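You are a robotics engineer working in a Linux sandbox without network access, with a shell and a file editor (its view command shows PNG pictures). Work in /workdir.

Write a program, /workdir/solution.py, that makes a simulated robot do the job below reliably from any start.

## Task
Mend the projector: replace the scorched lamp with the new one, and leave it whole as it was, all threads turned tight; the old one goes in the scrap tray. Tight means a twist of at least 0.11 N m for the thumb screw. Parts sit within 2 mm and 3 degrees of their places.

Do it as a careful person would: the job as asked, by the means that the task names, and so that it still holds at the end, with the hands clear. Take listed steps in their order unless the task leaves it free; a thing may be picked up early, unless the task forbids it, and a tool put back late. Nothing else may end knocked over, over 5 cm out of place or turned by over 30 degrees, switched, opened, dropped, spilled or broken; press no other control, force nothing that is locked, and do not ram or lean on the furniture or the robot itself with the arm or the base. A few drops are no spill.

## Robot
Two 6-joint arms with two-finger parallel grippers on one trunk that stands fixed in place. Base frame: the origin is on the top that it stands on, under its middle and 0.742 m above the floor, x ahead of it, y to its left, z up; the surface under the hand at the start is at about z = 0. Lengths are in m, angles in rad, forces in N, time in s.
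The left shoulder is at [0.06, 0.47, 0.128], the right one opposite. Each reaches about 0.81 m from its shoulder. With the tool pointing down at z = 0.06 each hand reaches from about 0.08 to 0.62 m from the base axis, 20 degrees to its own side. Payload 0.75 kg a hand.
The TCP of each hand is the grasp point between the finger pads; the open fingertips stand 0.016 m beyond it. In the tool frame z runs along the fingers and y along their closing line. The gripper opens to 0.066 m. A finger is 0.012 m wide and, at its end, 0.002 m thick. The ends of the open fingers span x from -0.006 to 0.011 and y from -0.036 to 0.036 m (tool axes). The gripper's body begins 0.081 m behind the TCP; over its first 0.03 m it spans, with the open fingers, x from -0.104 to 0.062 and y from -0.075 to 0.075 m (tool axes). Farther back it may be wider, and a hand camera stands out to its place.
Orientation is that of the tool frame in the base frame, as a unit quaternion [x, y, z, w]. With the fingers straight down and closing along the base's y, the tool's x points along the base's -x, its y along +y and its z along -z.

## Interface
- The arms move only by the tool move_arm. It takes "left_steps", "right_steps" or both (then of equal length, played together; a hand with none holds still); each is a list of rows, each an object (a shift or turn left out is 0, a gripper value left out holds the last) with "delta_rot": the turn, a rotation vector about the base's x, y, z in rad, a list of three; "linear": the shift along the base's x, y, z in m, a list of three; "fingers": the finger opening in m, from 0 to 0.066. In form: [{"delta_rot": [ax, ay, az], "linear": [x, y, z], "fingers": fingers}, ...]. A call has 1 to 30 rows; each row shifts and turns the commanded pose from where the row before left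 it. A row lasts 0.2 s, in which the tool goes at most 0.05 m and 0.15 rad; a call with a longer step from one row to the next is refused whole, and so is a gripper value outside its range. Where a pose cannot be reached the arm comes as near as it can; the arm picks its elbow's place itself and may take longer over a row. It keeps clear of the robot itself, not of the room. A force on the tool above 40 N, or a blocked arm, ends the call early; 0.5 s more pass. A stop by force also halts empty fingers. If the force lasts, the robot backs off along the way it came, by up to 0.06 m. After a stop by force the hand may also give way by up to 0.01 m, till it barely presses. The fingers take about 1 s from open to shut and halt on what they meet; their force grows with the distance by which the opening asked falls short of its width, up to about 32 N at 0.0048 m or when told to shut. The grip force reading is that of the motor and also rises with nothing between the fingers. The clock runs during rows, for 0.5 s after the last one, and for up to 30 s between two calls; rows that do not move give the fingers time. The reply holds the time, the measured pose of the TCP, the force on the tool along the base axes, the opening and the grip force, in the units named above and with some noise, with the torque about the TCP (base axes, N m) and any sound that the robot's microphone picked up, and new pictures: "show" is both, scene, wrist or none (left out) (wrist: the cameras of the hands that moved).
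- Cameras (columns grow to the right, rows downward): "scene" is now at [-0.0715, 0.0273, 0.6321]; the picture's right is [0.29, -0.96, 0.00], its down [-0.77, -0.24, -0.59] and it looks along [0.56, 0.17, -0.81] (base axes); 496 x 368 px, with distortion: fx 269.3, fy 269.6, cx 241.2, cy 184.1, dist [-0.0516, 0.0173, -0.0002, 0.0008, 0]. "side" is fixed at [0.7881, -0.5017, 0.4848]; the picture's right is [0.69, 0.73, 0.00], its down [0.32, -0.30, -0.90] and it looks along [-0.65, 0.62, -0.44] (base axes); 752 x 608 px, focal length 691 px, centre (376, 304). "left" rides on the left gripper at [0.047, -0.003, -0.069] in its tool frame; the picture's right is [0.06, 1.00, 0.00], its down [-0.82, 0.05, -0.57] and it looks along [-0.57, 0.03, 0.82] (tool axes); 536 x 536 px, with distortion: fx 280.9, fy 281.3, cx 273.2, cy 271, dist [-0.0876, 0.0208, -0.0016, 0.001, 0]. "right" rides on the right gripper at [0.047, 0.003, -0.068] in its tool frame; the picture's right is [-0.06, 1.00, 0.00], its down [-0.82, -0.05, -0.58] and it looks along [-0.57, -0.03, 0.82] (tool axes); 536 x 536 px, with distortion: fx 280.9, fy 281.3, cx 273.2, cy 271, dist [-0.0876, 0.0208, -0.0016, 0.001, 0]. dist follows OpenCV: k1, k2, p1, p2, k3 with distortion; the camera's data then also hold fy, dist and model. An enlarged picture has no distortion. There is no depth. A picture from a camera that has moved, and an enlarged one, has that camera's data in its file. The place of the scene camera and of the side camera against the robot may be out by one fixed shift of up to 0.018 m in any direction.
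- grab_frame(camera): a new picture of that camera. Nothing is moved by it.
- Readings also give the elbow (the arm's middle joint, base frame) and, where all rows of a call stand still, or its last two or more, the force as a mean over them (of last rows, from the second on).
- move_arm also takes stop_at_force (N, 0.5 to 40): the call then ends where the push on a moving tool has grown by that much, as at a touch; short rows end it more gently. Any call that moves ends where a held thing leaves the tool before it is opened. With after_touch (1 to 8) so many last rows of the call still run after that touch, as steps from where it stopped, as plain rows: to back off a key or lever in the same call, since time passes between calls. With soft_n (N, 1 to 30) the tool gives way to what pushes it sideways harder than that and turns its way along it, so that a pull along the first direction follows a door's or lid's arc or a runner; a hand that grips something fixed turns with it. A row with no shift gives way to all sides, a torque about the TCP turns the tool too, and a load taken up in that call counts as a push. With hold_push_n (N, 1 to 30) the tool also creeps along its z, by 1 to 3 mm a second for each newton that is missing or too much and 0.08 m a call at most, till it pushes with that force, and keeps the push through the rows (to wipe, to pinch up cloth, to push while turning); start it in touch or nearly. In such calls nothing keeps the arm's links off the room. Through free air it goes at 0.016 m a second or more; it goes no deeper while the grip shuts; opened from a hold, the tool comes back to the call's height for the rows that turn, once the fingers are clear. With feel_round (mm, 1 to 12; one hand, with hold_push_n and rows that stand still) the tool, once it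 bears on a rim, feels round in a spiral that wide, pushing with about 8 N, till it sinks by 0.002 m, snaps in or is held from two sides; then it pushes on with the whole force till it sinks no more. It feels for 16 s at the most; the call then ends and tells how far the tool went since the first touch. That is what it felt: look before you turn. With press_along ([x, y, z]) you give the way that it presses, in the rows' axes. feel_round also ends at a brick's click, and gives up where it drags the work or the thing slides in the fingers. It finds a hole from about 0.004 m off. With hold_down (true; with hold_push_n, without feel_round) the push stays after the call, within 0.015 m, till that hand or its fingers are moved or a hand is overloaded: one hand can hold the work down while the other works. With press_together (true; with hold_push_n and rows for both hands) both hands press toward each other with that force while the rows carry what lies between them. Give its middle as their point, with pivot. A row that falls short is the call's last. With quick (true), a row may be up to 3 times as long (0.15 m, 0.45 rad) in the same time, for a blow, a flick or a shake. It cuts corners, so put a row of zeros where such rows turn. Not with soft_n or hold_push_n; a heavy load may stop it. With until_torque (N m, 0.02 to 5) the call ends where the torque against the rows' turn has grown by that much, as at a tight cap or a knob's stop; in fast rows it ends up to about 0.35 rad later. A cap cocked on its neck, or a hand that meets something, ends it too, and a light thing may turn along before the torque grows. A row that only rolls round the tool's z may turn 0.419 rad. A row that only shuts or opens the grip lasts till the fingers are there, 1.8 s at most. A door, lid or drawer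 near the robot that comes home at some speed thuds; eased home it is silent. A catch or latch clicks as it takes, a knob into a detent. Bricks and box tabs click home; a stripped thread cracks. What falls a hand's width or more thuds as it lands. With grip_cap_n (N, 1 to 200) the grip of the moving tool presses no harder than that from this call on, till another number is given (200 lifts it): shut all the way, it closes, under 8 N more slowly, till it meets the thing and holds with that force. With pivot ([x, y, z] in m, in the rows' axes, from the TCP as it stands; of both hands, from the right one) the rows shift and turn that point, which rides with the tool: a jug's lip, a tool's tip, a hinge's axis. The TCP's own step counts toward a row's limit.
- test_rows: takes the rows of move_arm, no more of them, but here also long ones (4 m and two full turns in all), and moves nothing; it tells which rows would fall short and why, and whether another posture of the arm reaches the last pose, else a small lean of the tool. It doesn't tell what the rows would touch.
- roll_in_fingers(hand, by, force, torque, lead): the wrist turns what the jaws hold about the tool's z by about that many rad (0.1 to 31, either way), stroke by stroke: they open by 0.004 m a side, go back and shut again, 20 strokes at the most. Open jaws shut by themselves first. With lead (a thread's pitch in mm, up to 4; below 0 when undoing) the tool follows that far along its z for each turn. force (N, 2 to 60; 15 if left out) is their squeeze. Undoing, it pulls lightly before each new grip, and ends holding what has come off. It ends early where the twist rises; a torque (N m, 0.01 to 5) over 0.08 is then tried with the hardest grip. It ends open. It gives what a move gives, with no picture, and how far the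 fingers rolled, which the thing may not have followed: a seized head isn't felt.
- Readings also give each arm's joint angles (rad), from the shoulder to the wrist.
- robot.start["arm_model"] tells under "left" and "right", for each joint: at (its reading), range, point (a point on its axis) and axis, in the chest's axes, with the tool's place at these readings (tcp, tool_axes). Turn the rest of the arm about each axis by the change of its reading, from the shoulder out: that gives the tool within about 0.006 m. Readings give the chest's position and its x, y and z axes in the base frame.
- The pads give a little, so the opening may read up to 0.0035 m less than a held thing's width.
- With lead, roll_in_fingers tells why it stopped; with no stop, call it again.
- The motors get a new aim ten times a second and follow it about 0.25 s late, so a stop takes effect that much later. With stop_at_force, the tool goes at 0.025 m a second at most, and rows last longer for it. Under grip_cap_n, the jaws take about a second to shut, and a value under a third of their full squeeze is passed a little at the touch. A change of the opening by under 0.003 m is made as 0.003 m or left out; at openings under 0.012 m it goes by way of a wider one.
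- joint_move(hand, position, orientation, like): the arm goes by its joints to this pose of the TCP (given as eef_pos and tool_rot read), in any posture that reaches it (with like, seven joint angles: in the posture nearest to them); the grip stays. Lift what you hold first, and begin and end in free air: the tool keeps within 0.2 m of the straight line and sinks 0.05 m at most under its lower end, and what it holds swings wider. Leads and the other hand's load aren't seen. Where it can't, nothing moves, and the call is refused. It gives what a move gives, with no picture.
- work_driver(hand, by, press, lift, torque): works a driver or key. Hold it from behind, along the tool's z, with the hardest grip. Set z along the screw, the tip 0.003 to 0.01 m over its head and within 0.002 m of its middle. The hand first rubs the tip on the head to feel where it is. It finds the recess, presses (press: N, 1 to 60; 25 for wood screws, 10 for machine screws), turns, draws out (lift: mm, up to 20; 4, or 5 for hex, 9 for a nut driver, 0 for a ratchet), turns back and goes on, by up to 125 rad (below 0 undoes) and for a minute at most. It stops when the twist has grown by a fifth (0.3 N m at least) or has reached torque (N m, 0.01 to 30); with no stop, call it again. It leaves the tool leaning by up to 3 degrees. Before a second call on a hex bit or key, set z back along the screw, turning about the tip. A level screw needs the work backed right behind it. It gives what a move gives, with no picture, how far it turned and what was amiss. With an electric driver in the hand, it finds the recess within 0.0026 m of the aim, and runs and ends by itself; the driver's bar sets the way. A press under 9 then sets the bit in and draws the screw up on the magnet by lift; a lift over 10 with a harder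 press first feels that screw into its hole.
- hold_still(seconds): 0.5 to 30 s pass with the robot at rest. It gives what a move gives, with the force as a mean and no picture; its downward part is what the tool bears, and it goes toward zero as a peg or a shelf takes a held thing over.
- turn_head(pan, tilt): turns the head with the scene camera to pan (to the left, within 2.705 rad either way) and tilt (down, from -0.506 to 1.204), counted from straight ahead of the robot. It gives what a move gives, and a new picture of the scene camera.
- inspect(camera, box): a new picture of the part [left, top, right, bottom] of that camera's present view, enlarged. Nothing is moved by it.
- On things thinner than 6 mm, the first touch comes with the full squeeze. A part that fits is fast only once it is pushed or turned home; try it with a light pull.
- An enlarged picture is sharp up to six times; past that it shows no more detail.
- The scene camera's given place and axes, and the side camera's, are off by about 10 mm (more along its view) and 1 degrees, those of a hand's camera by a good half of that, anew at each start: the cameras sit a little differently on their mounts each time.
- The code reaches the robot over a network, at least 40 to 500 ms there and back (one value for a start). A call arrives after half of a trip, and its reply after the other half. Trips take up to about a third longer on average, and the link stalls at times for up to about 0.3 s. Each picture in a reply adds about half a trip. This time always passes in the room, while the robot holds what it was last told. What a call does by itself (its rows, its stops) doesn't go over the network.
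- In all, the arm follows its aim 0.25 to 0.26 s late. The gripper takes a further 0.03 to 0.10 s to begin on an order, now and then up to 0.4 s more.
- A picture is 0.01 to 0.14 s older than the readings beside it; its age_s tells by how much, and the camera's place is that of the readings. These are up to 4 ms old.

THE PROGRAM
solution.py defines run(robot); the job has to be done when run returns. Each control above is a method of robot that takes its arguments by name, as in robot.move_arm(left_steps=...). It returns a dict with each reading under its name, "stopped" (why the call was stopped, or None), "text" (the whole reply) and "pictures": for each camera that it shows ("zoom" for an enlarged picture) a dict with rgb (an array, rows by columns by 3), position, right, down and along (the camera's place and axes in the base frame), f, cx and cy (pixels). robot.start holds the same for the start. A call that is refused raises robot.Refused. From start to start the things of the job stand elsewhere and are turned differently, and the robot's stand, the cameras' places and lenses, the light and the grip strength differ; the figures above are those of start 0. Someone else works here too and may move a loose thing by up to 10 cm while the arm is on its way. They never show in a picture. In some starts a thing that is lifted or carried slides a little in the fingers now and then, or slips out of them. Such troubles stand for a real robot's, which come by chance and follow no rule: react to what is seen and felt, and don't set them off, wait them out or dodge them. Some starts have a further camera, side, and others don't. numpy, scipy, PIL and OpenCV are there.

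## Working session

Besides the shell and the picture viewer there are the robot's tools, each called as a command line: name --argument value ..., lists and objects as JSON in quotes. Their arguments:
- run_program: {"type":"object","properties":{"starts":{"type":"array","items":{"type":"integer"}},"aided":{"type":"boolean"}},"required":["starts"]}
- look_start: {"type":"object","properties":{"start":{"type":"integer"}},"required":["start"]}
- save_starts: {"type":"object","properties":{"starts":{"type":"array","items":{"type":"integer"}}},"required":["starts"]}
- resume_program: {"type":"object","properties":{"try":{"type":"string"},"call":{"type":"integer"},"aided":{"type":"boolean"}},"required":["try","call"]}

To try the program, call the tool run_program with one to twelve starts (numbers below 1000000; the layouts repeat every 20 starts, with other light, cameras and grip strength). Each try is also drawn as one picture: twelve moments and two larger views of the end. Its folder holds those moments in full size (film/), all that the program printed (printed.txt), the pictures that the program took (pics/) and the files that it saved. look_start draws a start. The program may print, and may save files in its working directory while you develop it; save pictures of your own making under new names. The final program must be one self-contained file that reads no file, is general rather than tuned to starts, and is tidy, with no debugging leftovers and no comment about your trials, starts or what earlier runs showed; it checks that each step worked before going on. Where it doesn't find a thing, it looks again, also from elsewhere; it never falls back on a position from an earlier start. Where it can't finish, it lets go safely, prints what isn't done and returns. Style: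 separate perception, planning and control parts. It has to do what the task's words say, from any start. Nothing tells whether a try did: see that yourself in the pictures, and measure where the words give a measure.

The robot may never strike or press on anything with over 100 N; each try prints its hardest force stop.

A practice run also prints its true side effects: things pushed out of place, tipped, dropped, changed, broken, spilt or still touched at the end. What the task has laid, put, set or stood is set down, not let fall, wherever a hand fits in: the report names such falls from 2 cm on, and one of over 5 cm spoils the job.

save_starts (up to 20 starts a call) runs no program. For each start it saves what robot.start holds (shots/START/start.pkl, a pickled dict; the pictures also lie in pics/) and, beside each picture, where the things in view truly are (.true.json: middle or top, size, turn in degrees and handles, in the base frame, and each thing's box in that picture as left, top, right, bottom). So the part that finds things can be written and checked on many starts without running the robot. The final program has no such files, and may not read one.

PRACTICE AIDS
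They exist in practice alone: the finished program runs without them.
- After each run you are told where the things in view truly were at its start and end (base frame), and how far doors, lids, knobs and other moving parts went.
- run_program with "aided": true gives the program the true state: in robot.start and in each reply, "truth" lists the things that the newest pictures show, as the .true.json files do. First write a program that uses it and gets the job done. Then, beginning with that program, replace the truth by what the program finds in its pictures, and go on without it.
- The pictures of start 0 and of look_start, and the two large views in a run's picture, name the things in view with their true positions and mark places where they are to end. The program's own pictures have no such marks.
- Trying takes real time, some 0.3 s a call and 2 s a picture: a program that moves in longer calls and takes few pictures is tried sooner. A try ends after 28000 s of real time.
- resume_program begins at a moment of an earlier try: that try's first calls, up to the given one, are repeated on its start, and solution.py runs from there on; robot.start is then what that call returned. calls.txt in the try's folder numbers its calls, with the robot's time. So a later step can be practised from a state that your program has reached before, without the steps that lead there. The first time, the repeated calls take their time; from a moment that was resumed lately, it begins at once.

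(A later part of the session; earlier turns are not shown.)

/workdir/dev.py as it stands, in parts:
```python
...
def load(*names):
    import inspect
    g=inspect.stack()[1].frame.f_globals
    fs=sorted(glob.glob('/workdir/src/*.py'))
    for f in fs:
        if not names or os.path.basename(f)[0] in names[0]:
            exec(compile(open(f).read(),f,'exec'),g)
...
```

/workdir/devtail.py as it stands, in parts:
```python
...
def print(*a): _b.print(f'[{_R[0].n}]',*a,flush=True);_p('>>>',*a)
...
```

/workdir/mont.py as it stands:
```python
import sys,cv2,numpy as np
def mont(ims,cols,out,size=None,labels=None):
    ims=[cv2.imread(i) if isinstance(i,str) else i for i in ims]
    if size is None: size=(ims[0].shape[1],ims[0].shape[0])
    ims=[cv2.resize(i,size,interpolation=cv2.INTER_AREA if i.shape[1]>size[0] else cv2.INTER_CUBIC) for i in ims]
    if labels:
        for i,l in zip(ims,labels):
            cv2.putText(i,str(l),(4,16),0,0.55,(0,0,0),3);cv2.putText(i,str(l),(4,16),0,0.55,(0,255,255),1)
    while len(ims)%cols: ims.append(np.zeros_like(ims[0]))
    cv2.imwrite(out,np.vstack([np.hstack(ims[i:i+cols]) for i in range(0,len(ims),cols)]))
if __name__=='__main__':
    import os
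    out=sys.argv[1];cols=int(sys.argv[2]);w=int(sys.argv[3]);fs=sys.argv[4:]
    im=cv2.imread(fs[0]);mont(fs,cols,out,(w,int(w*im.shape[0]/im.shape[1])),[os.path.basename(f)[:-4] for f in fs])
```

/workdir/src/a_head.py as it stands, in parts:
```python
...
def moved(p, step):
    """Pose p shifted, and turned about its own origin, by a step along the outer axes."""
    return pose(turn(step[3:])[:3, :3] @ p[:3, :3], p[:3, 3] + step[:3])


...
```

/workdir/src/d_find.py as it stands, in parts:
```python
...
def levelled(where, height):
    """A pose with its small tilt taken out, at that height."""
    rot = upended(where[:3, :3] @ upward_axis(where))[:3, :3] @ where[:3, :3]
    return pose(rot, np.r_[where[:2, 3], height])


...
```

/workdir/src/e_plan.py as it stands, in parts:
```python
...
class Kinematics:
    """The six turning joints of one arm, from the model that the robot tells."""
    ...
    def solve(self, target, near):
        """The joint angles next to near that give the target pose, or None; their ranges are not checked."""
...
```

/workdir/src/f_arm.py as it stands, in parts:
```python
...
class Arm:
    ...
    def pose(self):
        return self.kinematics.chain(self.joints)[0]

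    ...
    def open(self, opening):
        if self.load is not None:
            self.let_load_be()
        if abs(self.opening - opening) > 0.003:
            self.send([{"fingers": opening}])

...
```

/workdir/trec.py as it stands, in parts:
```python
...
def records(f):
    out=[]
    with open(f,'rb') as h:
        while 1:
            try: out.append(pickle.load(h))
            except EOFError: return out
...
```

```bash
cd /workdir && python3 mont.py /tmp/m.jpg 3 600 runs/029_start24/fit_0280_newlamp.jpg runs/029_start24/fit_0287_newlamp.jpg runs/029_start24/fit_0293_newlamp.jpg runs/029_start25/fit_0318_newlamp.jpg runs/029_start25/fit_0324_newlamp.jpg runs/029_start25/fit_0308_newlamp.jpg; cat src/b_fit.py
```

```text
# ----------------------------------------------------------------------------------------------
# Perception: fitting the edges of a known shape to pictures
# ----------------------------------------------------------------------------------------------

# Channels of a picture. STARK is the brightness, damped so that only strong edges count.
LIGHT, STARK, BLUE, GREEN, YELLOW, RED, WARM = CHANNELS = range(7)


class Picture:
    """One camera picture with its lens, its reported pose and colour channels to find edges in."""

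    def __init__(self, data):
        self.rgb = np.asarray(data["rgb"], np.float32)
        self.height, self.width = self.rgb.shape[:2]
        self.focal = np.array([data["f"], data.get("fy", data["f"])], float)
        self.centre = np.array([data["cx"], data["cy"]], float) - 0.5
        self.dist = np.array(data.get("dist", np.zeros(5)), float)
        axes = np.column_stack([data["right"], data["down"], data["along"]])
        self.reported = pose(Rotation.from_matrix(axes).as_matrix(), data["position"])
        r, g, b = np.moveaxis(self.rgb, 2, 0)
        self.channels = [(r + g + b) / 3, (r + g + b) / 18, b.copy(), 2 * (g - (r + b) / 2) - np.abs(r - b) / 2,
                         np.minimum(r, g) - b, r - np.maximum(g, b), 2 * r - b]
        self._cache = {}

    def project(self, points):
        """Pixels of points given in the camera's frame."""
        depth = np.maximum(points[..., 2], 1e-4)
        x, y = np.clip(points[..., 0] / depth, -3, 3), np.clip(points[..., 1] / depth, -3, 3)
        k1, k2, p1, p2, k3 = self.dist
        r2 = x * x + y * y
        gain = 1 + r2 * (k1 + r2 * (k2 + r2 * k3))
        return self.centre + self.focal * np.stack(
            [x * gain + 2 * p1 * x * y + p2 * (r2 + 2 * x * x),
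             y * gain + 2 * p2 * x * y + p1 * (r2 + 2 * y * y)], -1)

    def rays(self, pixels):
        """Directions of pixels in the camera's frame."""
        pixels = np.atleast_2d(np.asarray(pixels, float))
        rays = np.c_[(pixels - self.centre) / self.focal, np.ones(len(pixels))]
        for _ in range(8):
            rays[:, :2] += (pixels - self.project(rays)) / self.focal
        return rays

    def inside(self, pixels, margin=2):
        return np.all((pixels > margin) & (pixels < [self.width - 1 - margin, self.height - 1 - margin]), -1)

    def smooth(self, channel, blur):
        if (channel, blur) not in self._cache:
            self._cache[channel, blur] = cv2.GaussianBlur(self.channels[channel], (0, 0), blur)
        return self._cache[channel, blur]

    def sample(self, channel, pixels, blur=0.6):
        pixels = np.asarray(pixels, np.float32).reshape(-1, *np.shape(pixels)[-2:])
        return cv2.remap(self.smooth(channel, blur), pixels[..., 0].copy(), pixels[..., 1].copy(),
                         cv2.INTER_LINEAR, borderMode=cv2.BORDER_REPLICATE)

    def slopes(self, blur):
        """For each channel the direction in which it rises; the length saturates at 1 on clear edges."""
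        if ("slopes", blur) not in self._cache:
            floor = (self.smooth(LIGHT, 2 * blur) + 25) * 0.05 / blur
            out = []
            for channel in CHANNELS:
                dy, dx = np.gradient(self.smooth(channel, blur))
                out.append(np.dstack([dx, dy]) / np.sqrt(dx * dx + dy * dy + floor * floor)[..., None])
            self._cache["slopes", blur] = np.pad(np.array(out), [(0, 0), (1, 1), (1, 1), (0, 0)])
        return self._cache["slopes", blur]


class Shape:
    """Edge points of a rigid thing, and convex blocks that hide what lies behind them.

    Each edge point holds its place, its tangent, the side on which its colour channel is higher and
    the normals of the two faces that meet there; it shows when just one of these faces the camera.
    Shapes are drawn in millimetres and kept in metres.
    """

    def __init__(self, *parts):
        self.edges = np.concatenate([np.zeros((0, 5, 3))] + [p.edges for p in parts])
        self.channel = np.concatenate([np.zeros(0, int)] + [p.channel for p in parts])
        self.blocks = [block for p in parts for block in p.blocks]

    def placed(self, where):
        out = Shape(self)
        out.edges = self.edges @ where[:3, :3].T
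        out.edges[:, 0] += where[:3, 3]
        out.blocks = [block @ inv(where) for block in self.blocks]
        return out

    def bare(self, margin=0.0):
        """The blocks alone, grown by a margin, for a thing that only stands in the way."""
        out = Shape()
        out.blocks = [block - [0, 0, 0, margin] for block in self.blocks]
        return out

    def showing(self, eye):
        """Which edge points are seen from the point eye."""
        view = eye - self.edges[:, 0]
        view /= np.linalg.norm(view, axis=1, keepdims=True)
        facing = np.einsum("nkj,nj->nk", self.edges[:, 3:], view)
        seen = (facing[:, 0] > 1e-6) != (facing[:, 1] > 1e-6)
        seen[seen] = ~self.hides(self.edges[seen, 0], eye)
        return seen

    def hides(self, points, eye):
        """Which points lie behind a block, seen from the point eye."""
        hidden = np.zeros(len(points), bool)
        for block in self.blocks:
            at_point = points @ block[:, :3].T + block[:, 3] + 0.05 * MM
            at_eye = block[:, :3] @ eye + block[:, 3] + 0.05 * MM
            with np.errstate(divide="ignore", invalid="ignore"):
                crossing = at_point / (at_point - at_eye)
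            enters = np.where(at_point > 0, np.where(at_eye > 0, np.inf, crossing), 0).max(1)
            leaves = np.where((at_point <= 0) & (at_eye > 0), crossing, 1).min(1)
            hidden |= enters < leaves
        return hidden


def line(a, b, side, channel, faces=(Z, (0, 0, 0)), step=2.0, trim=0.0):
    """An edge from a to b whose channel is higher toward side."""
    a, b = np.asarray(a, float), np.asarray(b, float)
    length = np.linalg.norm(b - a)
    count = max(1, int((length - 2 * trim) / step + 0.37))
    out = Shape()
    out.edges = np.tile([a, unit(b - a), unit(side), faces[0], faces[1]], (count, 1, 1))
    out.edges[:, 0] = MM * (a + np.outer(trim + (np.arange(count) + 0.5) / count * (length - 2 * trim), unit(b - a)))
    out.channel = np.full(count, channel)
    return out


def patch(corners, channel, higher_inside, step=2.0, trim=0.0):
    """The border of a flat printed patch; the corners run anticlockwise, seen from outside."""
    corners = np.asarray(corners, float)
    normal = unit(np.cross(corners[1] - corners[0], corners[2] - corners[1]))
    sign = 1 if higher_inside else -1
    return Shape(*[line(a, b, sign * np.cross(normal, b - a), channel, (normal, np.zeros(3)), step, trim)
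                   for a, b in zip(corners, np.roll(corners, -1, 0))])


def block(corners):
    out = Shape()
    out.blocks = [np.unique(ConvexHull(MM * np.asarray(corners, float)).equations.round(7), axis=0)]
    return out


def solid(rings, channel, higher_inside, step=2.0, skip_foot=False):
    """The outline of a convex body stacked from level, anticlockwise rings of corners."""
    rings = np.asarray(rings, float)
    ahead = np.roll(rings, -1, 1)
    walls = np.cross(ahead[:-1] - rings[:-1], rings[1:] - rings[:-1])
    walls /= np.linalg.norm(walls, axis=2, keepdims=True)
    count = rings.shape[1]
    layers = np.concatenate([np.tile(-Z, (1, count, 1)), walls, np.tile(Z, (1, count, 1))])
    sign = -1 if higher_inside else 1
    parts = [block(rings.reshape(-1, 3))]
    for k in range(len(rings)):
        for i in range(count):
            if k or not skip_foot:
                faces = layers[k, i], layers[k + 1, i]
                parts.append(line(rings[k, i], ahead[k, i], sign * sum(faces), channel, faces, step))
            if k + 1 < len(rings):
                faces = walls[k, i - 1], walls[k, i]
                parts.append(line(rings[k, i], rings[k + 1, i], sign * sum(faces), channel, faces, step))
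    return Shape(*parts)


def rectangle(x0, x1, y0, y1, z, radius=0.0, cuts=4):
    """Anticlockwise corners of a level rectangle, rounded if a radius is given."""
    corners = []
    for k, (x, y) in enumerate([(x1 - radius, y1 - radius), (x0 + radius, y1 - radius),
                                (x0 + radius, y0 + radius), (x1 - radius, y0 + radius)]):
        for a in (k + np.linspace(0, 1, cuts + 1 if radius else 1)) * np.pi / 2:
            corners.append((x + radius * np.cos(a), y + radius * np.sin(a), z))
    return np.array(corners)


def circle(x, y, z, radius, cuts=24):
    a = (np.arange(cuts) + 0.5) * 2 * np.pi / cuts
    return np.c_[x + radius * np.cos(a), y + radius * np.sin(a), np.full(cuts, z)]


class View:
    """A picture, the pose of its camera in some frame, and what stands in the way in that frame."""

    def __init__(self, picture, camera, obstacles=None):
        self.picture, self.camera = picture, camera
        self.obstacles = obstacles or Shape()

    def pixels(self, points):
        return self.picture.project(apply(inv(self.camera), points))

    def on_level(self, pixels, height):
        """Where the rays of pixels meet a level plane."""
        rays = self.picture.rays(pixels) @ self.camera[:3, :3].T
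        return self.camera[:3, 3] + rays * ((height - self.camera[2, 3]) / rays[:, 2:])

    def outline(self, shape, where):
        """Indices, pixels and picture normals (toward the higher side) of the edge points in sight."""
        eye = self.camera[:3, 3]
        index = np.flatnonzero(shape.showing(apply(inv(where), eye)))
        to_camera = inv(self.camera) @ where
        points = apply(to_camera, shape.edges[index, 0])
        tangent, side = np.moveaxis(shape.edges[index, 1:3] @ to_camera[:3, :3].T, 1, 0)
        pixels = self.picture.project(points)
        along = self.picture.project(points + 1e-4 * tangent) - pixels
        normals = along[:, ::-1] * [1, -1] / (np.linalg.norm(along, axis=1, keepdims=True) + 1e-12)
        normals *= np.sign(np.sum(normals * (self.picture.project(points + 1e-4 * side) - pixels), 1))[:, None]
        broadside = np.linalg.norm(np.cross(points, tangent), axis=1) / np.linalg.norm(points, axis=1)
        thinned = index * 0.618 % 1 < 1.3 * broadside      # foreshortened edges would count for too much
        keep = thinned & (points[:, 2] > 0.01) & self.picture.inside(pixels)
        keep[keep] = ~self.obstacles.hides(apply(where, shape.edges[index[keep], 0]), eye)
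        return index[keep], pixels[keep], normals[keep]

    def offsets(self, channels, pixels, normals, reach):
        """How far along each normal the clearest rising edge lies, and a weight for its clearness."""
        steps = np.arange(-reach - 1, reach + 1.01, 0.5)
        along = normals[:, None, ::-1] * [1, -1]
        profile = np.zeros((len(pixels), len(steps)))
        for channel in np.unique(channels):
            pick = channels == channel
            across = pixels[pick, None] + normals[pick, None] * steps[:, None]
            profile[pick] = sum(self.picture.sample(channel, across + k * along[pick]) for k in (-1, 0, 1)) / 3
        rise = profile[:, 2:] - profile[:, :-2]
        steps = steps[1:-1]
        peaks = np.where((rise[:, 1:-1] >= rise[:, :-2]) & (rise[:, 1:-1] > rise[:, 2:]), rise[:, 1:-1], 0)
        best = 1 + np.argmax(peaks * (1 - 0.6 * (steps[1:-1] / reach) ** 2), 1)
        rows = np.arange(len(pixels))
        before, top, after = rise[rows, best - 1], rise[rows, best], rise[rows, best + 1]
        fine = np.clip(0.5 * (after - before) / np.maximum(2 * top - before - after, 1e-6), -0.5, 0.5)
        contrast = peaks[rows, best - 1] / (self.picture.sample(LIGHT, pixels, 2.0)[0] + 25)
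        return steps[best] + 0.5 * fine, np.clip((contrast - 0.025) / 0.04, 0, 1)

    def best_shift(self, shape, where, reach, blur=1.5):
        """Score and size of the picture shift within reach that best lays the outline on edges."""
        index, pixels, normals = self.outline(shape, where)
        if len(index) < 10:
            return -1.0, np.zeros(2)
        thin = slice(None, None, max(1, len(index) // 200))
        channels, pixels, normals = shape.channel[index[thin]], pixels[thin], normals[thin]
        steps = np.arange(-int(reach / blur), int(reach / blur) + 1) * blur
        u = np.clip(np.rint(pixels[:, :1] + steps).astype(int) + 1, 0, self.picture.width + 1)
        v = np.clip(np.rint(pixels[:, 1:] + steps).astype(int) + 1, 0, self.picture.height + 1)
        slopes = self.picture.slopes(blur)[channels[:, None, None], v[:, :, None], u[:, None, :]]
        scores = np.mean(np.maximum(np.einsum("nvuk,nk->nvu", slopes, normals.astype(np.float32)), 0) ** 3, 0)
        row, column = np.unravel_index(np.argmax(scores), scores.shape)
        return scores[row, column], np.array([steps[column], steps[row]])


class Fit:
    """A fitted pose, with the share and count of edge points that agree with it.

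    firmness is that share again, among the points that pin the pose down in its least confirmed direction.
    """

    def __init__(self, where, share=0.0, count=0.0, firmness=0.0):
        self.pose, self.share, self.count, self.firmness = where, share, count, firmness
        self.merit = share * np.sqrt(count)

    def good(self, share=0.6, count=35):
        return self.share >= share and self.count >= count


def nudged(where, step):
    """A pose shifted and turned along its own axes."""
    return where @ pose(turn(step[3:])[:3, :3], step[:3])


def refine(views, shape, start, slack, reaches=(8, 5, 3, 2, 2), prior=None):
    """Pose of a shape near start that lays its edges on the pictures' edges.

    slack holds how far the pose may be expected to shift and turn from prior along its own axes.
    """
    where, prior = start, start if prior is None else prior
    stiffness = np.diag(1 / np.asarray(slack, float) ** 2)
    for reach in reaches:
        rows, misses, weights = [], [], []
        for view in views:
            index, pixels, normals = view.outline(shape, where)
            if len(index) == 0:
                continue
            miss, weight = view.offsets(shape.channel[index], pixels, normals, reach)
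            points = shape.edges[index, 0]
            pull = np.stack([np.sum((view.pixels(apply(where, points + 1e-5 * axis)) - pixels) * normals, 1) / 1e-5
                             for axis in np.eye(3)], 1)
            rows.append(np.c_[pull, np.cross(points, pull)])
            misses.append(miss)
            weights.append(weight)
        if not rows:
            return Fit(start)
        rows, misses, weights = np.concatenate(rows), np.concatenate(misses), np.concatenate(weights)
        drift = inv(prior) @ where
        drift = np.r_[drift[:3, 3], rotvec(drift)]
        step = np.zeros(6)
        for width in np.geomspace(1.5 * reach, max(0.5 * reach, 1.0), 6):
            trust = weights * np.maximum(1 - ((misses - rows @ step) / width) ** 2, 0) ** 2
            normal = rows.T @ (rows * trust[:, None]) + stiffness
            step = np.linalg.solve(normal, rows.T @ (trust * misses) - stiffness @ drift)
        where = nudged(where, step)
    agree = weights * (np.abs(misses - rows @ step) < 0.8)
    confirmed = np.linalg.solve(rows.T @ rows + stiffness, rows.T @ (rows * agree[:, None]) + stiffness)
    return Fit(where, agree.mean(), agree.sum(), np.linalg.eigvals(confirmed).real.min())


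def swung(view, where, shift_px):
    """A pose swung about the camera so that its picture moves by about shift_px."""
    tilt = shift_px / view.picture.focal
    return view.camera @ turn([-tilt[1], tilt[0], 0]) @ inv(view.camera) @ where


def slid(view, where, shift_px):
    """A pose slid level so that its picture moves by shift_px."""
    start = view.pixels(where[:3, 3])
    return pose(where[:3, :3], view.on_level(start + shift_px, where[2, 3])[0])


def search(views, shape, guesses, slack, reach, move=swung, keep=3, blur=1.5, prior=None):
    """The best fit from several guessed poses, each first shifted by up to reach pixels."""
    scored = []
    for guess in guesses:
        score, shift_px = views[0].best_shift(shape, guess, reach, blur)
        scored.append((score, move(views[0], guess, shift_px)))
    scored.sort(key=lambda item: -item[0])
    fits = [refine(views, shape, start, slack, prior=prior) for _, start in scored[:keep]]
    return max(fits, key=lambda fit: fit.merit)
```

View /tmp/m.jpg

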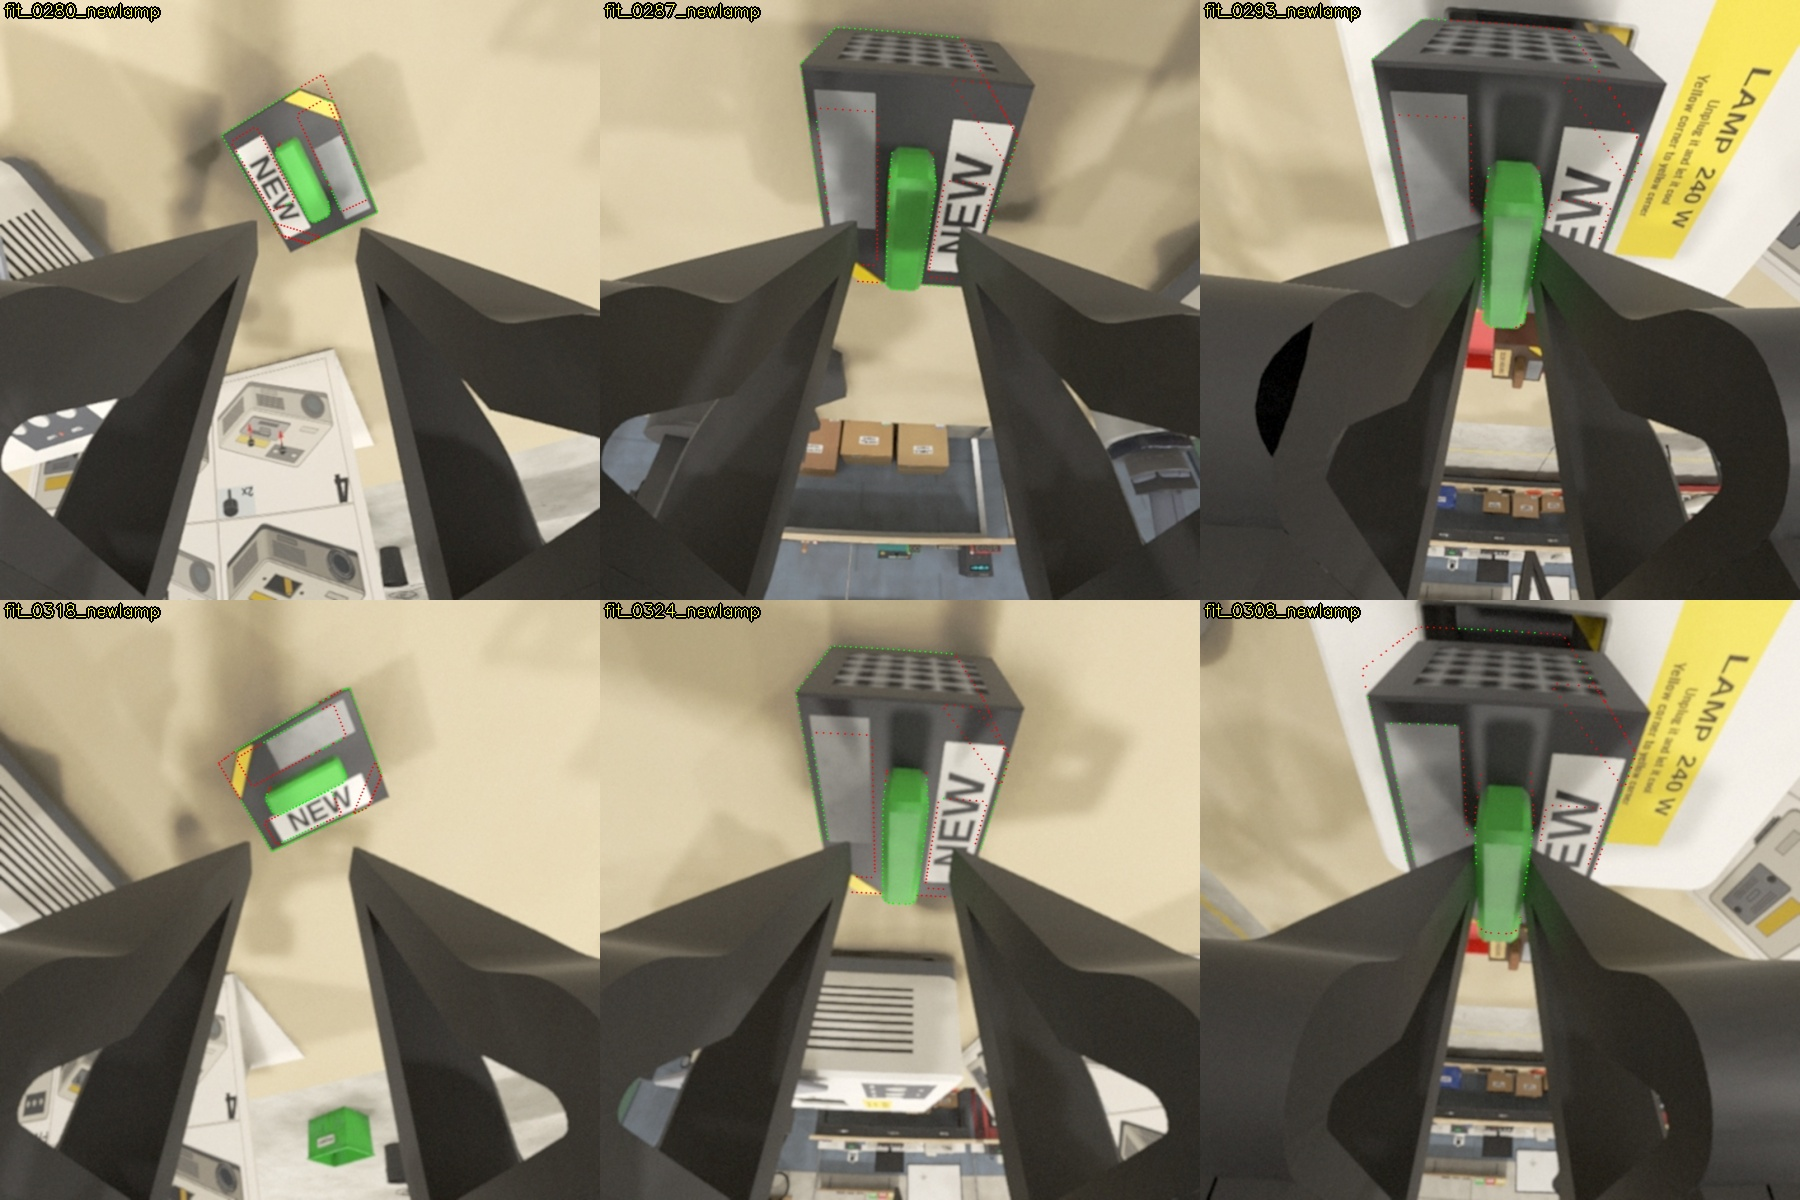

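```bash
cd /workdir && grep -E "new lamp" runs/029_start24/dev.txt | head -14 | cut -c1-130;  grep -E "new lamp" runs/029_start25/dev.txt | head -20 | cut -c1-130; ls runs/029_start24/fit_00* runs/029_start25/fit_00*; ls runs/029_start24/pics | head -12
```

```text
   5    18 STEP 1 stand the new lamp up
   8    26   detect new lamp True [224.4 262.8 29.6][ 41.7 82.8 -41.7] 2.4s
  10    34   spot l new lamp True 0.71/118 d [ 4.6 -8.2 -5.1][-4.  0.7 -0. ] dq [ 1.8  0.8 -0.8 -4.1 -0.9  1. ] 
  10    34  pick new lamp 0.056 lean 3 [232.1 254.8 28.3][ 39.1 81.9 -43.5]
  12    40   spot l new lamp True 0.84/136 d [-3.1 0.  1.9][ 2.6 0.4 -0.6] dq [ 1.9  0.7 -0.6 -4.3 -1.   1.2] 
  15    44   spot l new lamp True 0.88/139 d [-0.3 -0.2 0.2][ 0.6 -0.3 -0. ] dq [ 1.9  0.7 -0.6 -4.3 -1.   1.2] 
  17    46   spot l new lamp True 0.86/131 d [-0.3 -0.5 0.3][ 0.2 -0.4 -0.1] dq [ 1.9  0.7 -0.6 -4.3 -1.   1.2] 
  27    62   spot l new lamp True 0.70/100 d [-1. -0.2 -0.1][ 0.2 -0.5 -0.2] dq [ 1.9  0.7 -0.6 -4.3 -1.   1.2] 
  35    76   spot l new lamp True 0.81/136 d [ 2.9 2.1 -1. ][-0.1 1.7 0.5] dq [ 2.   0.7 -0.6 -4.5 -1.2  1.5] 
  35    76  pick new lamp 0.0415 lean 30 [320.4 308.  29.6][ 45.4 82. -46.7]
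  39    88   spot l new lamp True 0.51/168 d [-1.3 -3.5 0.4][ 2. -3.8 -1.2] dq [ 1.2  0.7 -0.6 -4.  -1.1 -0.6] 
  41    90   spot l new lamp True 0.48/154 d [ 0. -0.3 0. ][-0.2 0.1 0. ] dq [ 1.2  0.7 -0.6 -4.  -1.1 -0.6] 
  43    92   spot l new lamp True 0.49/143 d [-0.1 -0.  0.2][-0.  0.1 0. ] dq [ 1.2  0.7 -0.6 -4.  -1.1 -0.6] 
  54   114   spot l new lamp True 0.52/107 d [-0.5 0.1 0.2][-0.1 -0.2 -0.1] dq [ 1.2  0.7 -0.6 -4.  -1.1 -0.6] 
   5    18 STEP 1 stand the new lamp up
   8    26   detect new lamp True [361.3 246.  29.6][ 52.8 78.3 -52.8] 2.6s
  10    33   spot l new lamp True 0.88/145 d [-3.4 -7.4 -2.2][-1.  1.6 -0.6] dq [ 0.7  0.5 -0.2 -1.5  0.1  0.8] 
  10    33  pick new lamp 0.056 lean 1 [360.5 237.5 28.3][ 52.2 78.7 -54.2]
  13    42   spot l new lamp True 0.61/109 d [-1.6 -0.3 0.8][ 1.3 -2.7 -0.1] dq [ 0.5  0.6 -0.3 -1.1  0.4  0.3] 
  15    45   spot l new lamp True 0.62/107 d [-0.3 -0.8 0.5][-0.1 0. -0.1] dq [ 0.5  0.6 -0.3 -1.1  0.4  0.3] 
  17    47   spot l new lamp True 0.60/101 d [-0.3 0.1 -0.1][-0.1 -0.1 -0. ] dq [ 0.3  0.7 -0.4 -0.9  0.5  0.1] 
  21    54   spot l new lamp True 0.51/82 d [-0.4 1. -0.1][-0.1 0.  0.2] dq [ 0.3  0.7 -0.4 -0.9  0.5  0.1] 
  30    74   spot l new lamp True 0.87/146 d [2.2 0.6 0.4][ 0.9 -0.7 0.4] dq [ 0.2  0.6 -0.3 -0.8  0.5 -0.1] 
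  30    74  pick new lamp 0.0415 lean 31 [303.4 301.5 29.8][ 69.1 69.9 -68.2]
  34    84   spot l new lamp True 0.48/155 d [-1.5 -2.8 -2. ][-0.9 -0. -0.3] dq [ 0.2  0.5 -0.2 -0.8  0.6 -0.2] 
  36    86   spot l new lamp True 0.49/157 d [-0.1 0.2 0.5][-0.1 -0.6 -0.5] dq [ 0.2  0.5 -0.2 -0.8  0.6 -0.2] 
  38    89   spot l new lamp True 0.51/149 d [-0.1 -0.2 -0.1][-0.2 0.3 0.1] dq [ 0.1  0.5 -0.2 -0.8  0.7 -0.4] 
  45    98 >>> stand the new lamp up: the left hand does not get to its place
  47   102 STEP 1 stand the new lamp up
  50   110   spot l new lamp True 0.84/141 d [1. 2.6 1. ][0.9 0.4 0.5] dq [ 0.1  0.4 -0.1 -0.8  0.6 -0.4] 
  50   110  pick new lamp 0.0415 lean 30 [302.1 302.7 29.9][ 69.  69.9 -68.6]
  54   121   spot l new lamp True 0.49/158 d [-0.8 -2.2 -1.4][-0.5 -0.1 -0.4] dq [ 0.1  0.4 -0.  -0.8  0.7 -0.4] 
  56   123   spot l new lamp True 0.46/149 d [-0.1 -0.1 0.3][-0.2 -0.  0.1] dq [ 0.1  0.4 -0.  -0.8  0.7 -0.4] 
  58   125   spot l new lamp True 0.50/146 d [-0.1 0.  0.2][-0.2 0. -0.1] dq [ 0.1  0.4 -0.  -0.8  0.7 -0.4] 
runs/029_start24/fit_0027_newlamp.jpg
runs/029_start24/fit_0039_newlamp.jpg
runs/029_start24/fit_0041_newlamp.jpg
runs/029_start24/fit_0043_newlamp.jpg
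runs/029_start24/fit_0054_newlamp.jpg
runs/029_start24/fit_0063_newlamp.jpg
runs/029_start25/fit_0013_newlamp.jpg
runs/029_start25/fit_0015_newlamp.jpg
runs/029_start25/fit_0017_newlamp.jpg
runs/029_start25/fit_0021_newlamp.jpg
runs/029_start25/fit_0034_newlamp.jpg
runs/029_start25/fit_0036_newlamp.jpg
runs/029_start25/fit_0038_newlamp.jpg
runs/029_start25/fit_0054_newlamp.jpg
runs/029_start25/fit_0056_newlamp.jpg
runs/029_start25/fit_0058_newlamp.jpg
runs/029_start25/fit_0063_newlamp.jpg
runs/029_start25/fit_0073_newlamp.jpg
000_left.json
000_left.png
000_right.json
000_right.png
000_scene.json
000_scene.png
000_side.json
000_side.png
004_scene.json
004_scene.png
007_left.json
007_left.png
```

```bash
cd /workdir && ls runs/029_start24/pics | sed -n 1,30p | grep png | tr '\n' ' '; python3 mont.py /tmp/m.jpg 3 600 runs/029_start24/pics/009_zoom.png runs/029_start24/pics/011_left.png runs/029_start24/fit_0039_newlamp.jpg runs/029_start25/pics/009_zoom.png runs/029_start25/fit_0013_newlamp.jpg runs/029_start25/fit_0034_newlamp.jpg
```

```text
000_left.png 000_right.png 000_scene.png 000_side.png 004_scene.png 007_left.png 010_scene.png 011_zoom.png 014_left.png 017_left.png 020_left.png 023_left.png 036_left.png 046_left.png 051_left.png [ WARN:0@0.007] global loadsave.cpp:275 findDecoder imread_('runs/029_start24/pics/009_zoom.png'): can't open/read file: check file path/integrity
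Traceback (most recent call last):
  File "/workdir/mont.py", line 14, in <module>
    im=cv2.imread(fs[0]);mont(fs,cols,out,(w,int(w*im.shape[0]/im.shape[1])),[os.path.basename(f)[:-4] for f in fs])
                                                   ^^^^^^^^
AttributeError: 'NoneType' object has no attribute 'shape'
```

```bash
cd /workdir && ls runs/029_start25/pics | sed -n 1,30p | grep png | tr '\n' ' '; python3 mont.py /tmp/m.jpg 3 500 runs/029_start24/pics/014_left.png runs/029_start24/pics/011_zoom.png runs/029_start24/fit_0039_newlamp.jpg runs/029_start25/pics/011_zoom.png runs/029_start25/fit_0013_newlamp.jpg runs/029_start25/fit_0034_newlamp.jpg
```

```text
000_left.png 000_right.png 000_scene.png 000_side.png 004_scene.png 007_left.png 010_scene.png 011_zoom.png 014_left.png 018_left.png 020_left.png 023_left.png 028_left.png 040_left.png 046_left.png 
```

View /tmp/m.jpg

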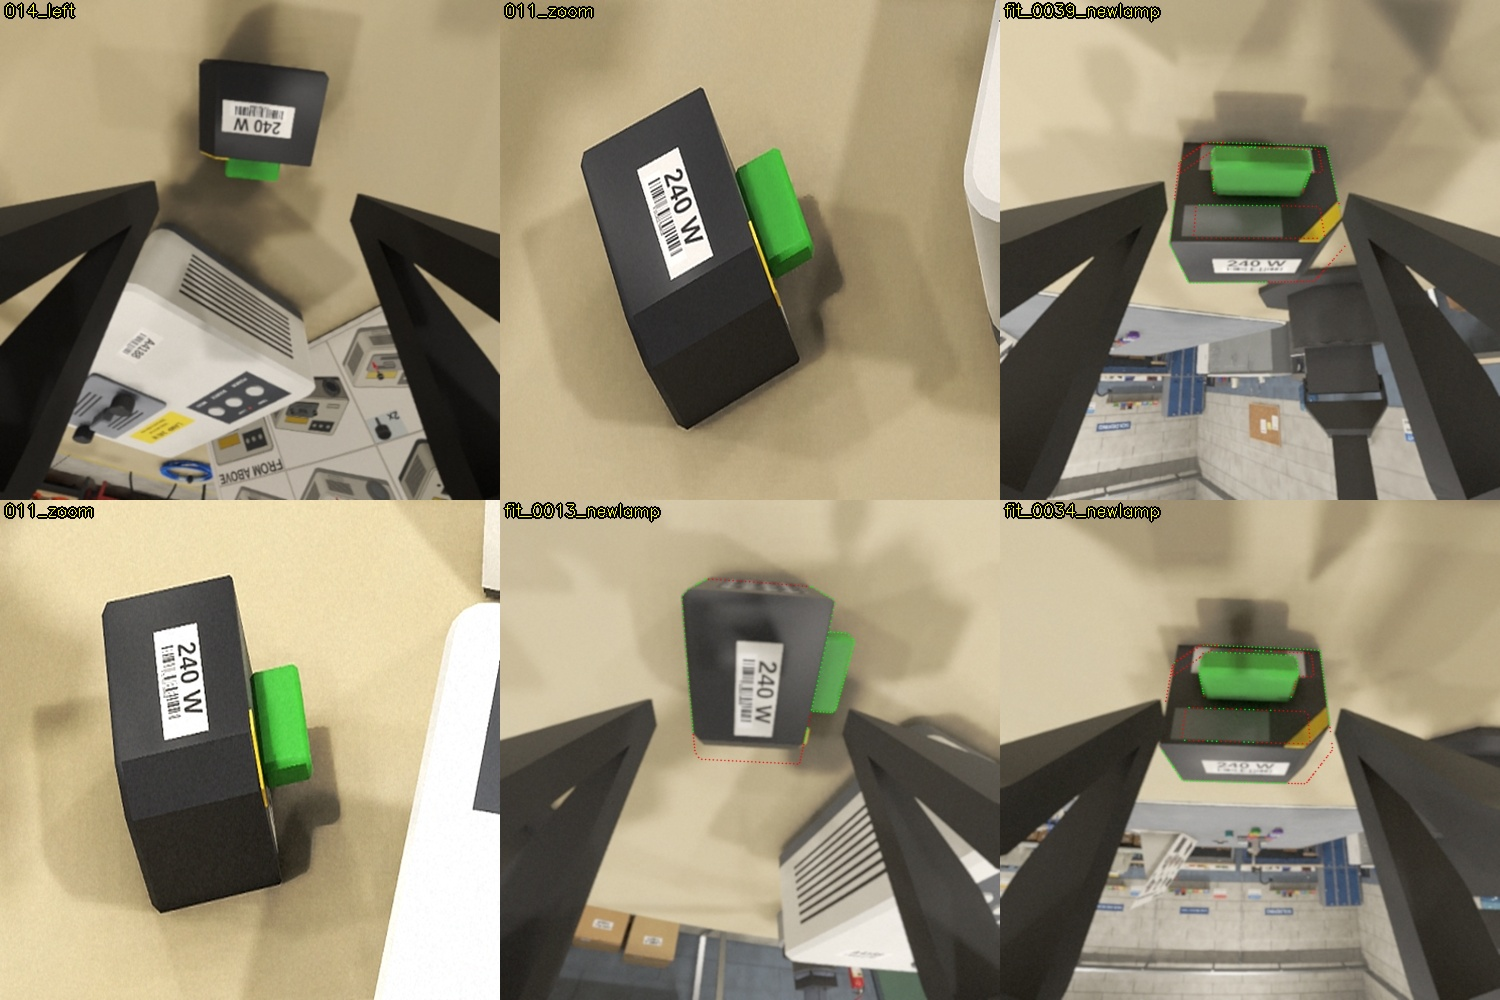

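```bash
cd /workdir && cat tcmd.py; cat trec.py | head -40
```

```text
from trec import *
run,h=sys.argv[1],sys.argv[2]
np.set_printoptions(precision=1,suppress=True,linewidth=200)
run=glob.glob('runs/'+run+'*')[0]
st=pickle.load(open(f'shots/{int(run.split("start")[1])%20}/start.pkl','rb'))
K=Kinematics(st['arm_model'][h],np.array(st['chest position']))
rd=lambda r:pose(Rotation.from_quat(r[h+'_tool_rot']).as_matrix(),r[h+'_eef_pos'])
R=records(run+'/log.pkl');C=None
for n,k,arg,r in R:
    if k!='move_arm': continue
    if C is None:
        if h+'_steps' in arg: C=rd(st)
        else: C=rd(r)
        print('start',C[:3,3]*1e3,np.degrees(C[:2,2]))
        if len(sys.argv)>3: C=pose(turn(Y*np.pi)[:3,:3],C[:3,3])
    if h+'_steps' not in arg: continue
    rows=arg[h+'_steps'];z0=C[:3,2].copy()
    for x in rows: C=moved(C,np.r_[x.get('linear',[0,0,0]),x.get('delta_rot',[0,0,0])])
    M=rd(r)
    if r.get('stopped'): C=M;print(n,'STOP')
    w=np.array(rows[0].get('delta_rot',[0,0,0.]))
    q=np.array(r[h+'_joint angles'])[K.used];qm=K.solve(M,q);qc=K.solve(C,q)
    if np.linalg.norm(w)>.3: print(n,'roll axis off',np.degrees((unit(w)*np.sign(w@z0)-z0)[:2]),'cmd-read',gap(M,C)[:3]*1e3,np.degrees(gap(M,C)[3:]),(qc-qm)*1e3)
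    elif len(rows)>6 and qc is not None: print(n,'   travel cmd-read',gap(M,C)[:3]*1e3,np.degrees(gap(M,C)[3:]),(qc-qm)*1e3)
from dev import *
load('abcdef')
def records(f):
    out=[]
    with open(f,'rb') as h:
        while 1:
            try: out.append(pickle.load(h))
            except EOFError: return out
def shots(run):
    """call number -> picture file of grab_frame calls"""
    out={};used={'left':0,'right':0}
    files={c:sorted(glob.glob(f'{run}/pics/*_{c}.png')) for c in used}
    for c in used:
        n=[r[0] for r in records(run+'/log.pkl') if r[1]=='grab_frame' and r[2]['camera']==c]
        out.update(zip(n,files[c][-len(n):]))
    return out
def views(run,name):
    S=shots(run)
    for n,arm,nm,cam,exp,fit,share,count,ap,op,bl in records(run+'/fits.pkl'):
        if nm==name:
            o=Shape();o.blocks=bl
            yield n,View(Picture(loadpic(S[n])),cam,o),exp,fit,share,count
```

```bash
cd /workdir && cat > tlead.py <<'E'
from trec import *
np.set_printoptions(precision=1,suppress=True,linewidth=200)
def series(run,h):
    run=glob.glob('runs/'+run+'*')[0]
    st=pickle.load(open(f'shots/{int(run.split("start")[1])%20}/start.pkl','rb'))
    K=Kinematics(st['arm_model'][h],np.array(st['chest position']))
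    rd=lambda r:pose(Rotation.from_quat(r[h+'_tool_rot']).as_matrix(),r[h+'_eef_pos'])
    R=records(run+'/log.pkl');C=None;out=[]
    job=None
    for n,k,arg,r in R:
        if h+'_eef_pos' not in r: continue
        if C is None:
            C=levelled(rd(st),rd(st)[2,3]) if h+'_steps' in arg else levelled(rd(r),rd(r)[2,3])
        rows=arg.get(h+'_steps',[])
        for x in rows: C=moved(C,np.r_[x.get('linear',[0,0,0]),x.get('delta_rot',[0,0,0])])
        M=rd(r)
        if r.get('stopped') and rows: C=M
        q=np.array(r[h+'_joint angles'])[K.used];qm=K.solve(M,q);qc=K.solve(C,q)
        if qc is None or qm is None: continue
        out.append((n,len(rows),qm,qc,r['t'],r[h+'_grip_width'],rows))
    return out
if __name__=='__main__':
    S=series(sys.argv[1],sys.argv[2]);a,b=int(sys.argv[3]),int(sys.argv[4])
    for p,s in zip(S,S[1:]):
        if a<=s[0]<=b: print(s[0],s[1],f'{s[4]-p[4]:.1f}s dcmd',(s[3]-p[3])*1e3,'dq',(s[2]-p[2])*1e3,'lead',(s[3]-s[2])*1e3)
E
python3 tlead.py 029_start23 left 357 385; python3 tlead.py 029_start25 left 33 46
```

```text
358 1 1.9s dcmd [-0. -0.  0. -0. -0.  0.] dq [ 0.3 -1.6 -3.8 -0.2 -2.  -0.8] lead [ -0.5 -22.2  64.5   0.1 -81.7   4.5]
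359 24 5.5s dcmd [ -53.   132.3   12.2  -12.4  164.4 1522.7] dq [ -48.9   97.5   25.6  -17.2  153.8 1520.1] lead [ -4.5  12.6  51.1   4.8 -71.1   7.1]
361 3 1.5s dcmd [  0.8   5.5  37.   21.3 -58.1  -0.6] dq [ -1.    4.3  30.8  19.3 -49.5   5.5] lead [ -2.7  13.7  57.3   6.8 -79.8   1. ]
362 2 1.0s dcmd [  5.  -24.7  12.  -10.4  -2.5 -12.1] dq [ 1.8  2.2 12.  -3.6 -6.8 -8. ] lead [  0.5 -13.2  57.3  -0.1 -75.5  -3.1]
364 3 1.5s dcmd [  0.6  35.7  46.9  -1.  -62.8  11.3] dq [  6.1   9.5  44.2  -3.7 -56.4   4.9] lead [ -5.   13.   60.    2.6 -81.9   3.4]
365 2 1.1s dcmd [-10.5 -24.2  12.2   8.9  -9.5 -10.2] dq [ -8.6  -1.9  18.1   4.1 -15.4  -1.5] lead [ -6.9  -9.3  54.1   7.4 -76.   -5.3]
366 2 1.0s dcmd [  8.1  -0.8 -19.7  -7.4  14.2   0.4] dq [ 3.4 -0.6 -9.6 -2.8 13.7  0. ] lead [ -2.2  -9.4  43.9   2.8 -75.5  -4.9]
367 2 1.1s dcmd [ -0.3  24.5  12.4   7.6 -13.9  -0.5] dq [  2.9  -0.3   8.7   1.2 -14.3  -1.3] lead [ -5.3  15.4  47.6   9.2 -75.1  -4.2]
368 2 1.0s dcmd [ -8.1   0.4 -19.1   0.3  14.8   8. ] dq [-6.7 -2.1 -7.3  0.   9.4  3.5] lead [ -6.7  17.9  35.8   9.5 -69.7   0.4]
369 2 1.1s dcmd [  8.6   3.9   0.3   0.3 -10.1 -10.3] dq [ 2.1  2.2 -3.3  2.8 -2.4 -2.7] lead [ -0.2  19.7  39.4   6.9 -77.4  -7.2]
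370 2 1.0s dcmd [ 1.5  2.7 16.4 -8.7  0.5  1. ] dq [ 6.1 -0.5 10.6 -5.7 -3.  -2.9] lead [ -4.9  22.9  45.2   3.9 -73.9  -3.2]
371 1 1.1s dcmd [0. 0. 0. 0. 0. 0.] dq [0. 0. 0. 0. 0. 0.] lead [ -4.9  22.9  45.2   3.9 -73.9  -3.2]
372 4 1.4s dcmd [  0.6 -51.  -89.2   0.2 112.2  -0.2] dq [  0.3 -10.4 -93.4  -1.9 113.5   2.3] lead [ -4.6 -17.7  49.3   6.  -75.2  -5.7]
373 1 1.3s dcmd [-0. -0.  0.  0. -0. -0.] dq [-0.2 -1.5  0.9  0.4 -1.4 -0.2] lead [ -4.4 -16.2  48.4   5.6 -73.8  -5.5]
374 24 5.5s dcmd [   39.7  -106.7   -20.     16.1  -146.4 -1522.3] dq [   37.4  -100.6   -29.6    19.9  -140.6 -1520.7] lead [ -2.1 -22.3  58.    1.8 -79.6  -7.1]
376 1 1.8s dcmd [ 0. -0.  0.  0. -0. -0.] dq [-1.2 -1.2 -1.9  2.1 -2.5 -7.1] lead [ -0.9 -21.1  59.8  -0.2 -77.1  -0. ]
377 24 5.5s dcmd [ -47.5  136.1    7.   -26.2  167.3 1530.2] dq [ -41.8   96.4   18.7  -29.3  157.8 1526.6] lead [ -6.7  18.6  48.1   3.  -67.6   3.6]
379 3 1.5s dcmd [ -0.9  10.6  37.   20.5 -59.7 -13.1] dq [ -0.4  10.3  37.9  13.8 -55.5   0.5] lead [ -7.2  19.   47.2   9.6 -71.8 -10. ]
381 3 1.5s dcmd [  0.3  12.8  55.7  -0.9 -68.   -2.8] dq [ -0.6   9.2  62.1  -0.4 -69.3  -8.7] lead [ -6.3  22.5  40.9   9.1 -70.4  -4.1]
382 1 1.3s dcmd [0. 0. 0. 0. 0. 0.] dq [-0.8  0.6 -0.9  2.   0.7 -1.2] lead [ -5.5  21.9  41.8   7.1 -71.1  -2.9]
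383 1 1.0s dcmd [0. 0. 0. 0. 0. 0.] dq [0. 0. 0. 0. 0. 0.] lead [ -5.5  21.9  41.8   7.1 -71.1  -2.9]
384 4 1.5s dcmd [  0.3 -47.4 -77.6   0.1  97.4  -0.1] dq [ -0.4 -13.7 -74.2  -1.3  93.8   2.2] lead [ -4.8 -11.7  38.3   8.4 -67.4  -5.2]
385 24 5.5s dcmd [   48.5  -106.    -33.6     6.9  -127.2 -1513.2] dq [   43.4   -95.7   -50.2    15.7  -116.  -1515.8] lead [  0.3 -22.   54.9  -0.5 -78.6  -2.5]
33 2 1.3s dcmd [0. 0. 0. 0. 0. 0.] dq [0. 0. 0. 0. 0. 0.] lead [ 13.7  38.9 -44.9   0.3  -8.1  17.9]
35 2 2.0s dcmd [ -9.1 -23.9  40.   -1.2 -55.3  13.7] dq [ -5.2  -1.5  25.5  -3.9 -52.3  21.6] lead [  9.7  16.5 -30.4   3.  -11.1  10.1]
37 3 2.2s dcmd [ -6.   -1.1  49.8 -12.5 -52.    1.6] dq [ -5.9  -4.7  50.9 -11.2 -54.1   1.5] lead [  9.7  20.1 -31.5   1.8  -8.9  10.2]
39 3 2.3s dcmd [-19.6  40.1  46.   -8.  -61.7   3.4] dq [-18.8  15.   50.3  -8.8 -64.7  -0. ] lead [  8.9  45.1 -35.8   2.6  -5.9  13.6]
40 2 1.2s dcmd [ -1.5   4.9 -19.   -0.5   9.9   4. ] dq [-3.5  6.9 -4.6 -1.   5.8  0.9] lead [ 11.   43.1 -50.2   3.1  -1.8  16.6]
41 2 1.3s dcmd [  7.  -23.6  -0.    0.2 -12.5   3.4] dq [ 2.  -1.8 -1.3 -0.8 -6.1  4.1] lead [ 16.   21.4 -49.    4.2  -8.2  15.9]
42 2 1.3s dcmd [ 0.1 -0.3  1.1  5.3 10.1 -1. ] dq [ 0.5 -2.1  0.2 -0.1  0.   0.2] lead [ 15.6  23.2 -48.    9.6   1.9  14.6]
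43 2 1.2s dcmd [-0.4 23.3  0.7  1.9  2.7 -8.4] dq [ 1.2  6.7 -1.2  6.9  7.9 -2.2] lead [ 14.   39.7 -46.    4.6  -3.3   8.4]
44 2 1.3s dcmd [ -4.3 -26.7  12.5 -11.5 -14.4   1.3] dq [ -0.4  -1.7  -0.7 -11.2  -3.2  -5.2] lead [ 10.   14.8 -32.9   4.3 -14.6  14.9]
45 2 1.2s dcmd [-1.2 -3.2  2.9 11.8 -2.8 14.4] dq [-2.  -6.8  1.4 11.3 -8.6 16.1] lead [ 10.8  18.4 -31.3   4.7  -8.8  13.2]
46 1 1.3s dcmd [-0. -0.  0. -0. -0.  0.] dq [-0.5  0.4 -0.6  0.4  0.4  2.1] lead [ 11.3  18.  -30.7   4.3  -9.3  11.1]
```

```bash
cd /workdir && ls runs/029_start23/state_* ; awk '$1>=350 && $1<=372' runs/029_start23/dev.txt | cut -c1-170; cat dev.py | head -30; ls runs/029_start23/ | grep -v -E "fit_|state_"
```

```text
runs/029_start23/state_0_0.pkl
runs/029_start23/state_10_597.pkl
runs/029_start23/state_1_5.pkl
runs/029_start23/state_2_31.pkl
runs/029_start23/state_3_103.pkl
runs/029_start23/state_4_178.pkl
runs/029_start23/state_5_202.pkl
runs/029_start23/state_6_231.pkl
runs/029_start23/state_7_289.pkl
runs/029_start23/state_8_322.pkl
runs/029_start23/state_8_372.pkl
runs/029_start23/state_9_490.pkl
runs/029_start23/state_9_564.pkl
 352   577   settle 6 [0.6 1.5 0.7]
 356   586   travel l [0.211 0.018 0.223] miss [1.1 0.1 5. ] 4s sag [ -1. -15.   2.  -4. -11.   2.]
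 357   586   spot l cover True 0.99/397 d [ 0.1 0.1 -1.3][ 0. -0.6 -0.3] dq [ 0.   0.6 -0.2 -0.  -0.1 -1. ] local [ 0.9 -0.6 -1.3][-0.2 -0.7 -0.1]
 357   586   spot screw 1 0.94/29 [-1.7 0.1 5.6][27.3 4. 21.7]
 359   593   travel l [0.225 0.05  0.168] miss [ 3.2  0.6 12.9] 6s sag [ -0. -12.  -5.   8. -12.   4.]
 360   593   spot l cover True 1.00/347 d [-0. -0.1 0.2][ 0.1 -0.  0.1] dq [ 0.1  0.6 -0.2 -0.1 -0.1 -0.9] local [ 0.9 -0.7 -1.2][-0.2 -0.8 -0. ]
 363   596   spot l cover True 1.00/313 d [-0.  0.  0.2][-0.1 0.1 -0. ] dq [ 0.1  0.6 -0.2 -0.1 -0.1 -0.9] local [ 0.9 -0.7 -1. ][-0.2 -0.7 -0. ]
 370   603 >>> tighten the left screw: the left hand does not get to its place
 372   606 STEP 8 tighten the left screw
import sys,json,glob,pickle,os
sys.path.insert(0,'/workdir')
import numpy as np, cv2
from mont import mont
np.set_printoptions(precision=4,suppress=True,linewidth=170)
def loadpic(f):
    f=f[:-4] if f.endswith('.png') else f
    d=json.load(open(f+'.json'))
    d={k:(np.array(v) if isinstance(v,list) else v) for k,v in d.items()}
    d['rgb']=cv2.imread(f+'.png')[:,:,::-1].copy()
    return d
def grid(im,x0,y0,res,step=10):
    """im: rectified picture, column = x0+u*res (mm), row = y0+v*res"""
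    im=im.copy();ov=im.copy()
    h,w=im.shape[:2]
    for k in range(-400,401,step):
        u=int(round((k-x0)/res));v=int(round((k-y0)/res))
        if 0<=u<w: cv2.line(ov,(u,0),(u,h),(255,0,255),1);cv2.putText(im,str(k),(u+1,10),0,.35,(0,0,255),1);cv2.putText(ov,str(k),(u+1,10),0,.35,(0,0,255),1)
        if 0<=v<h: cv2.line(ov,(0,v),(w,v),(255,0,255),1);cv2.putText(im,str(k),(0,v-1),0,.35,(0,0,255),1);cv2.putText(ov,str(k),(0,v-1),0,.35,(0,0,255),1)
    return cv2.addWeighted(im,.75,ov,.25,0)
def load(*names):
    import inspect
    g=inspect.stack()[1].frame.f_globals
    fs=sorted(glob.glob('/workdir/src/*.py'))
    for f in fs:
        if not names or os.path.basename(f)[0] in names[0]:
            exec(compile(open(f).read(),f,'exec'),g)
def draw(view,shape,where,scale=2,crop=None,gamma=1.0,im=None):
    idx,px,n=view.outline(shape,where)
    if im is None:
calls.txt
dev.txt
film
film.png
fits.pkl
log.pkl
pics
printed.txt
solution.py
```

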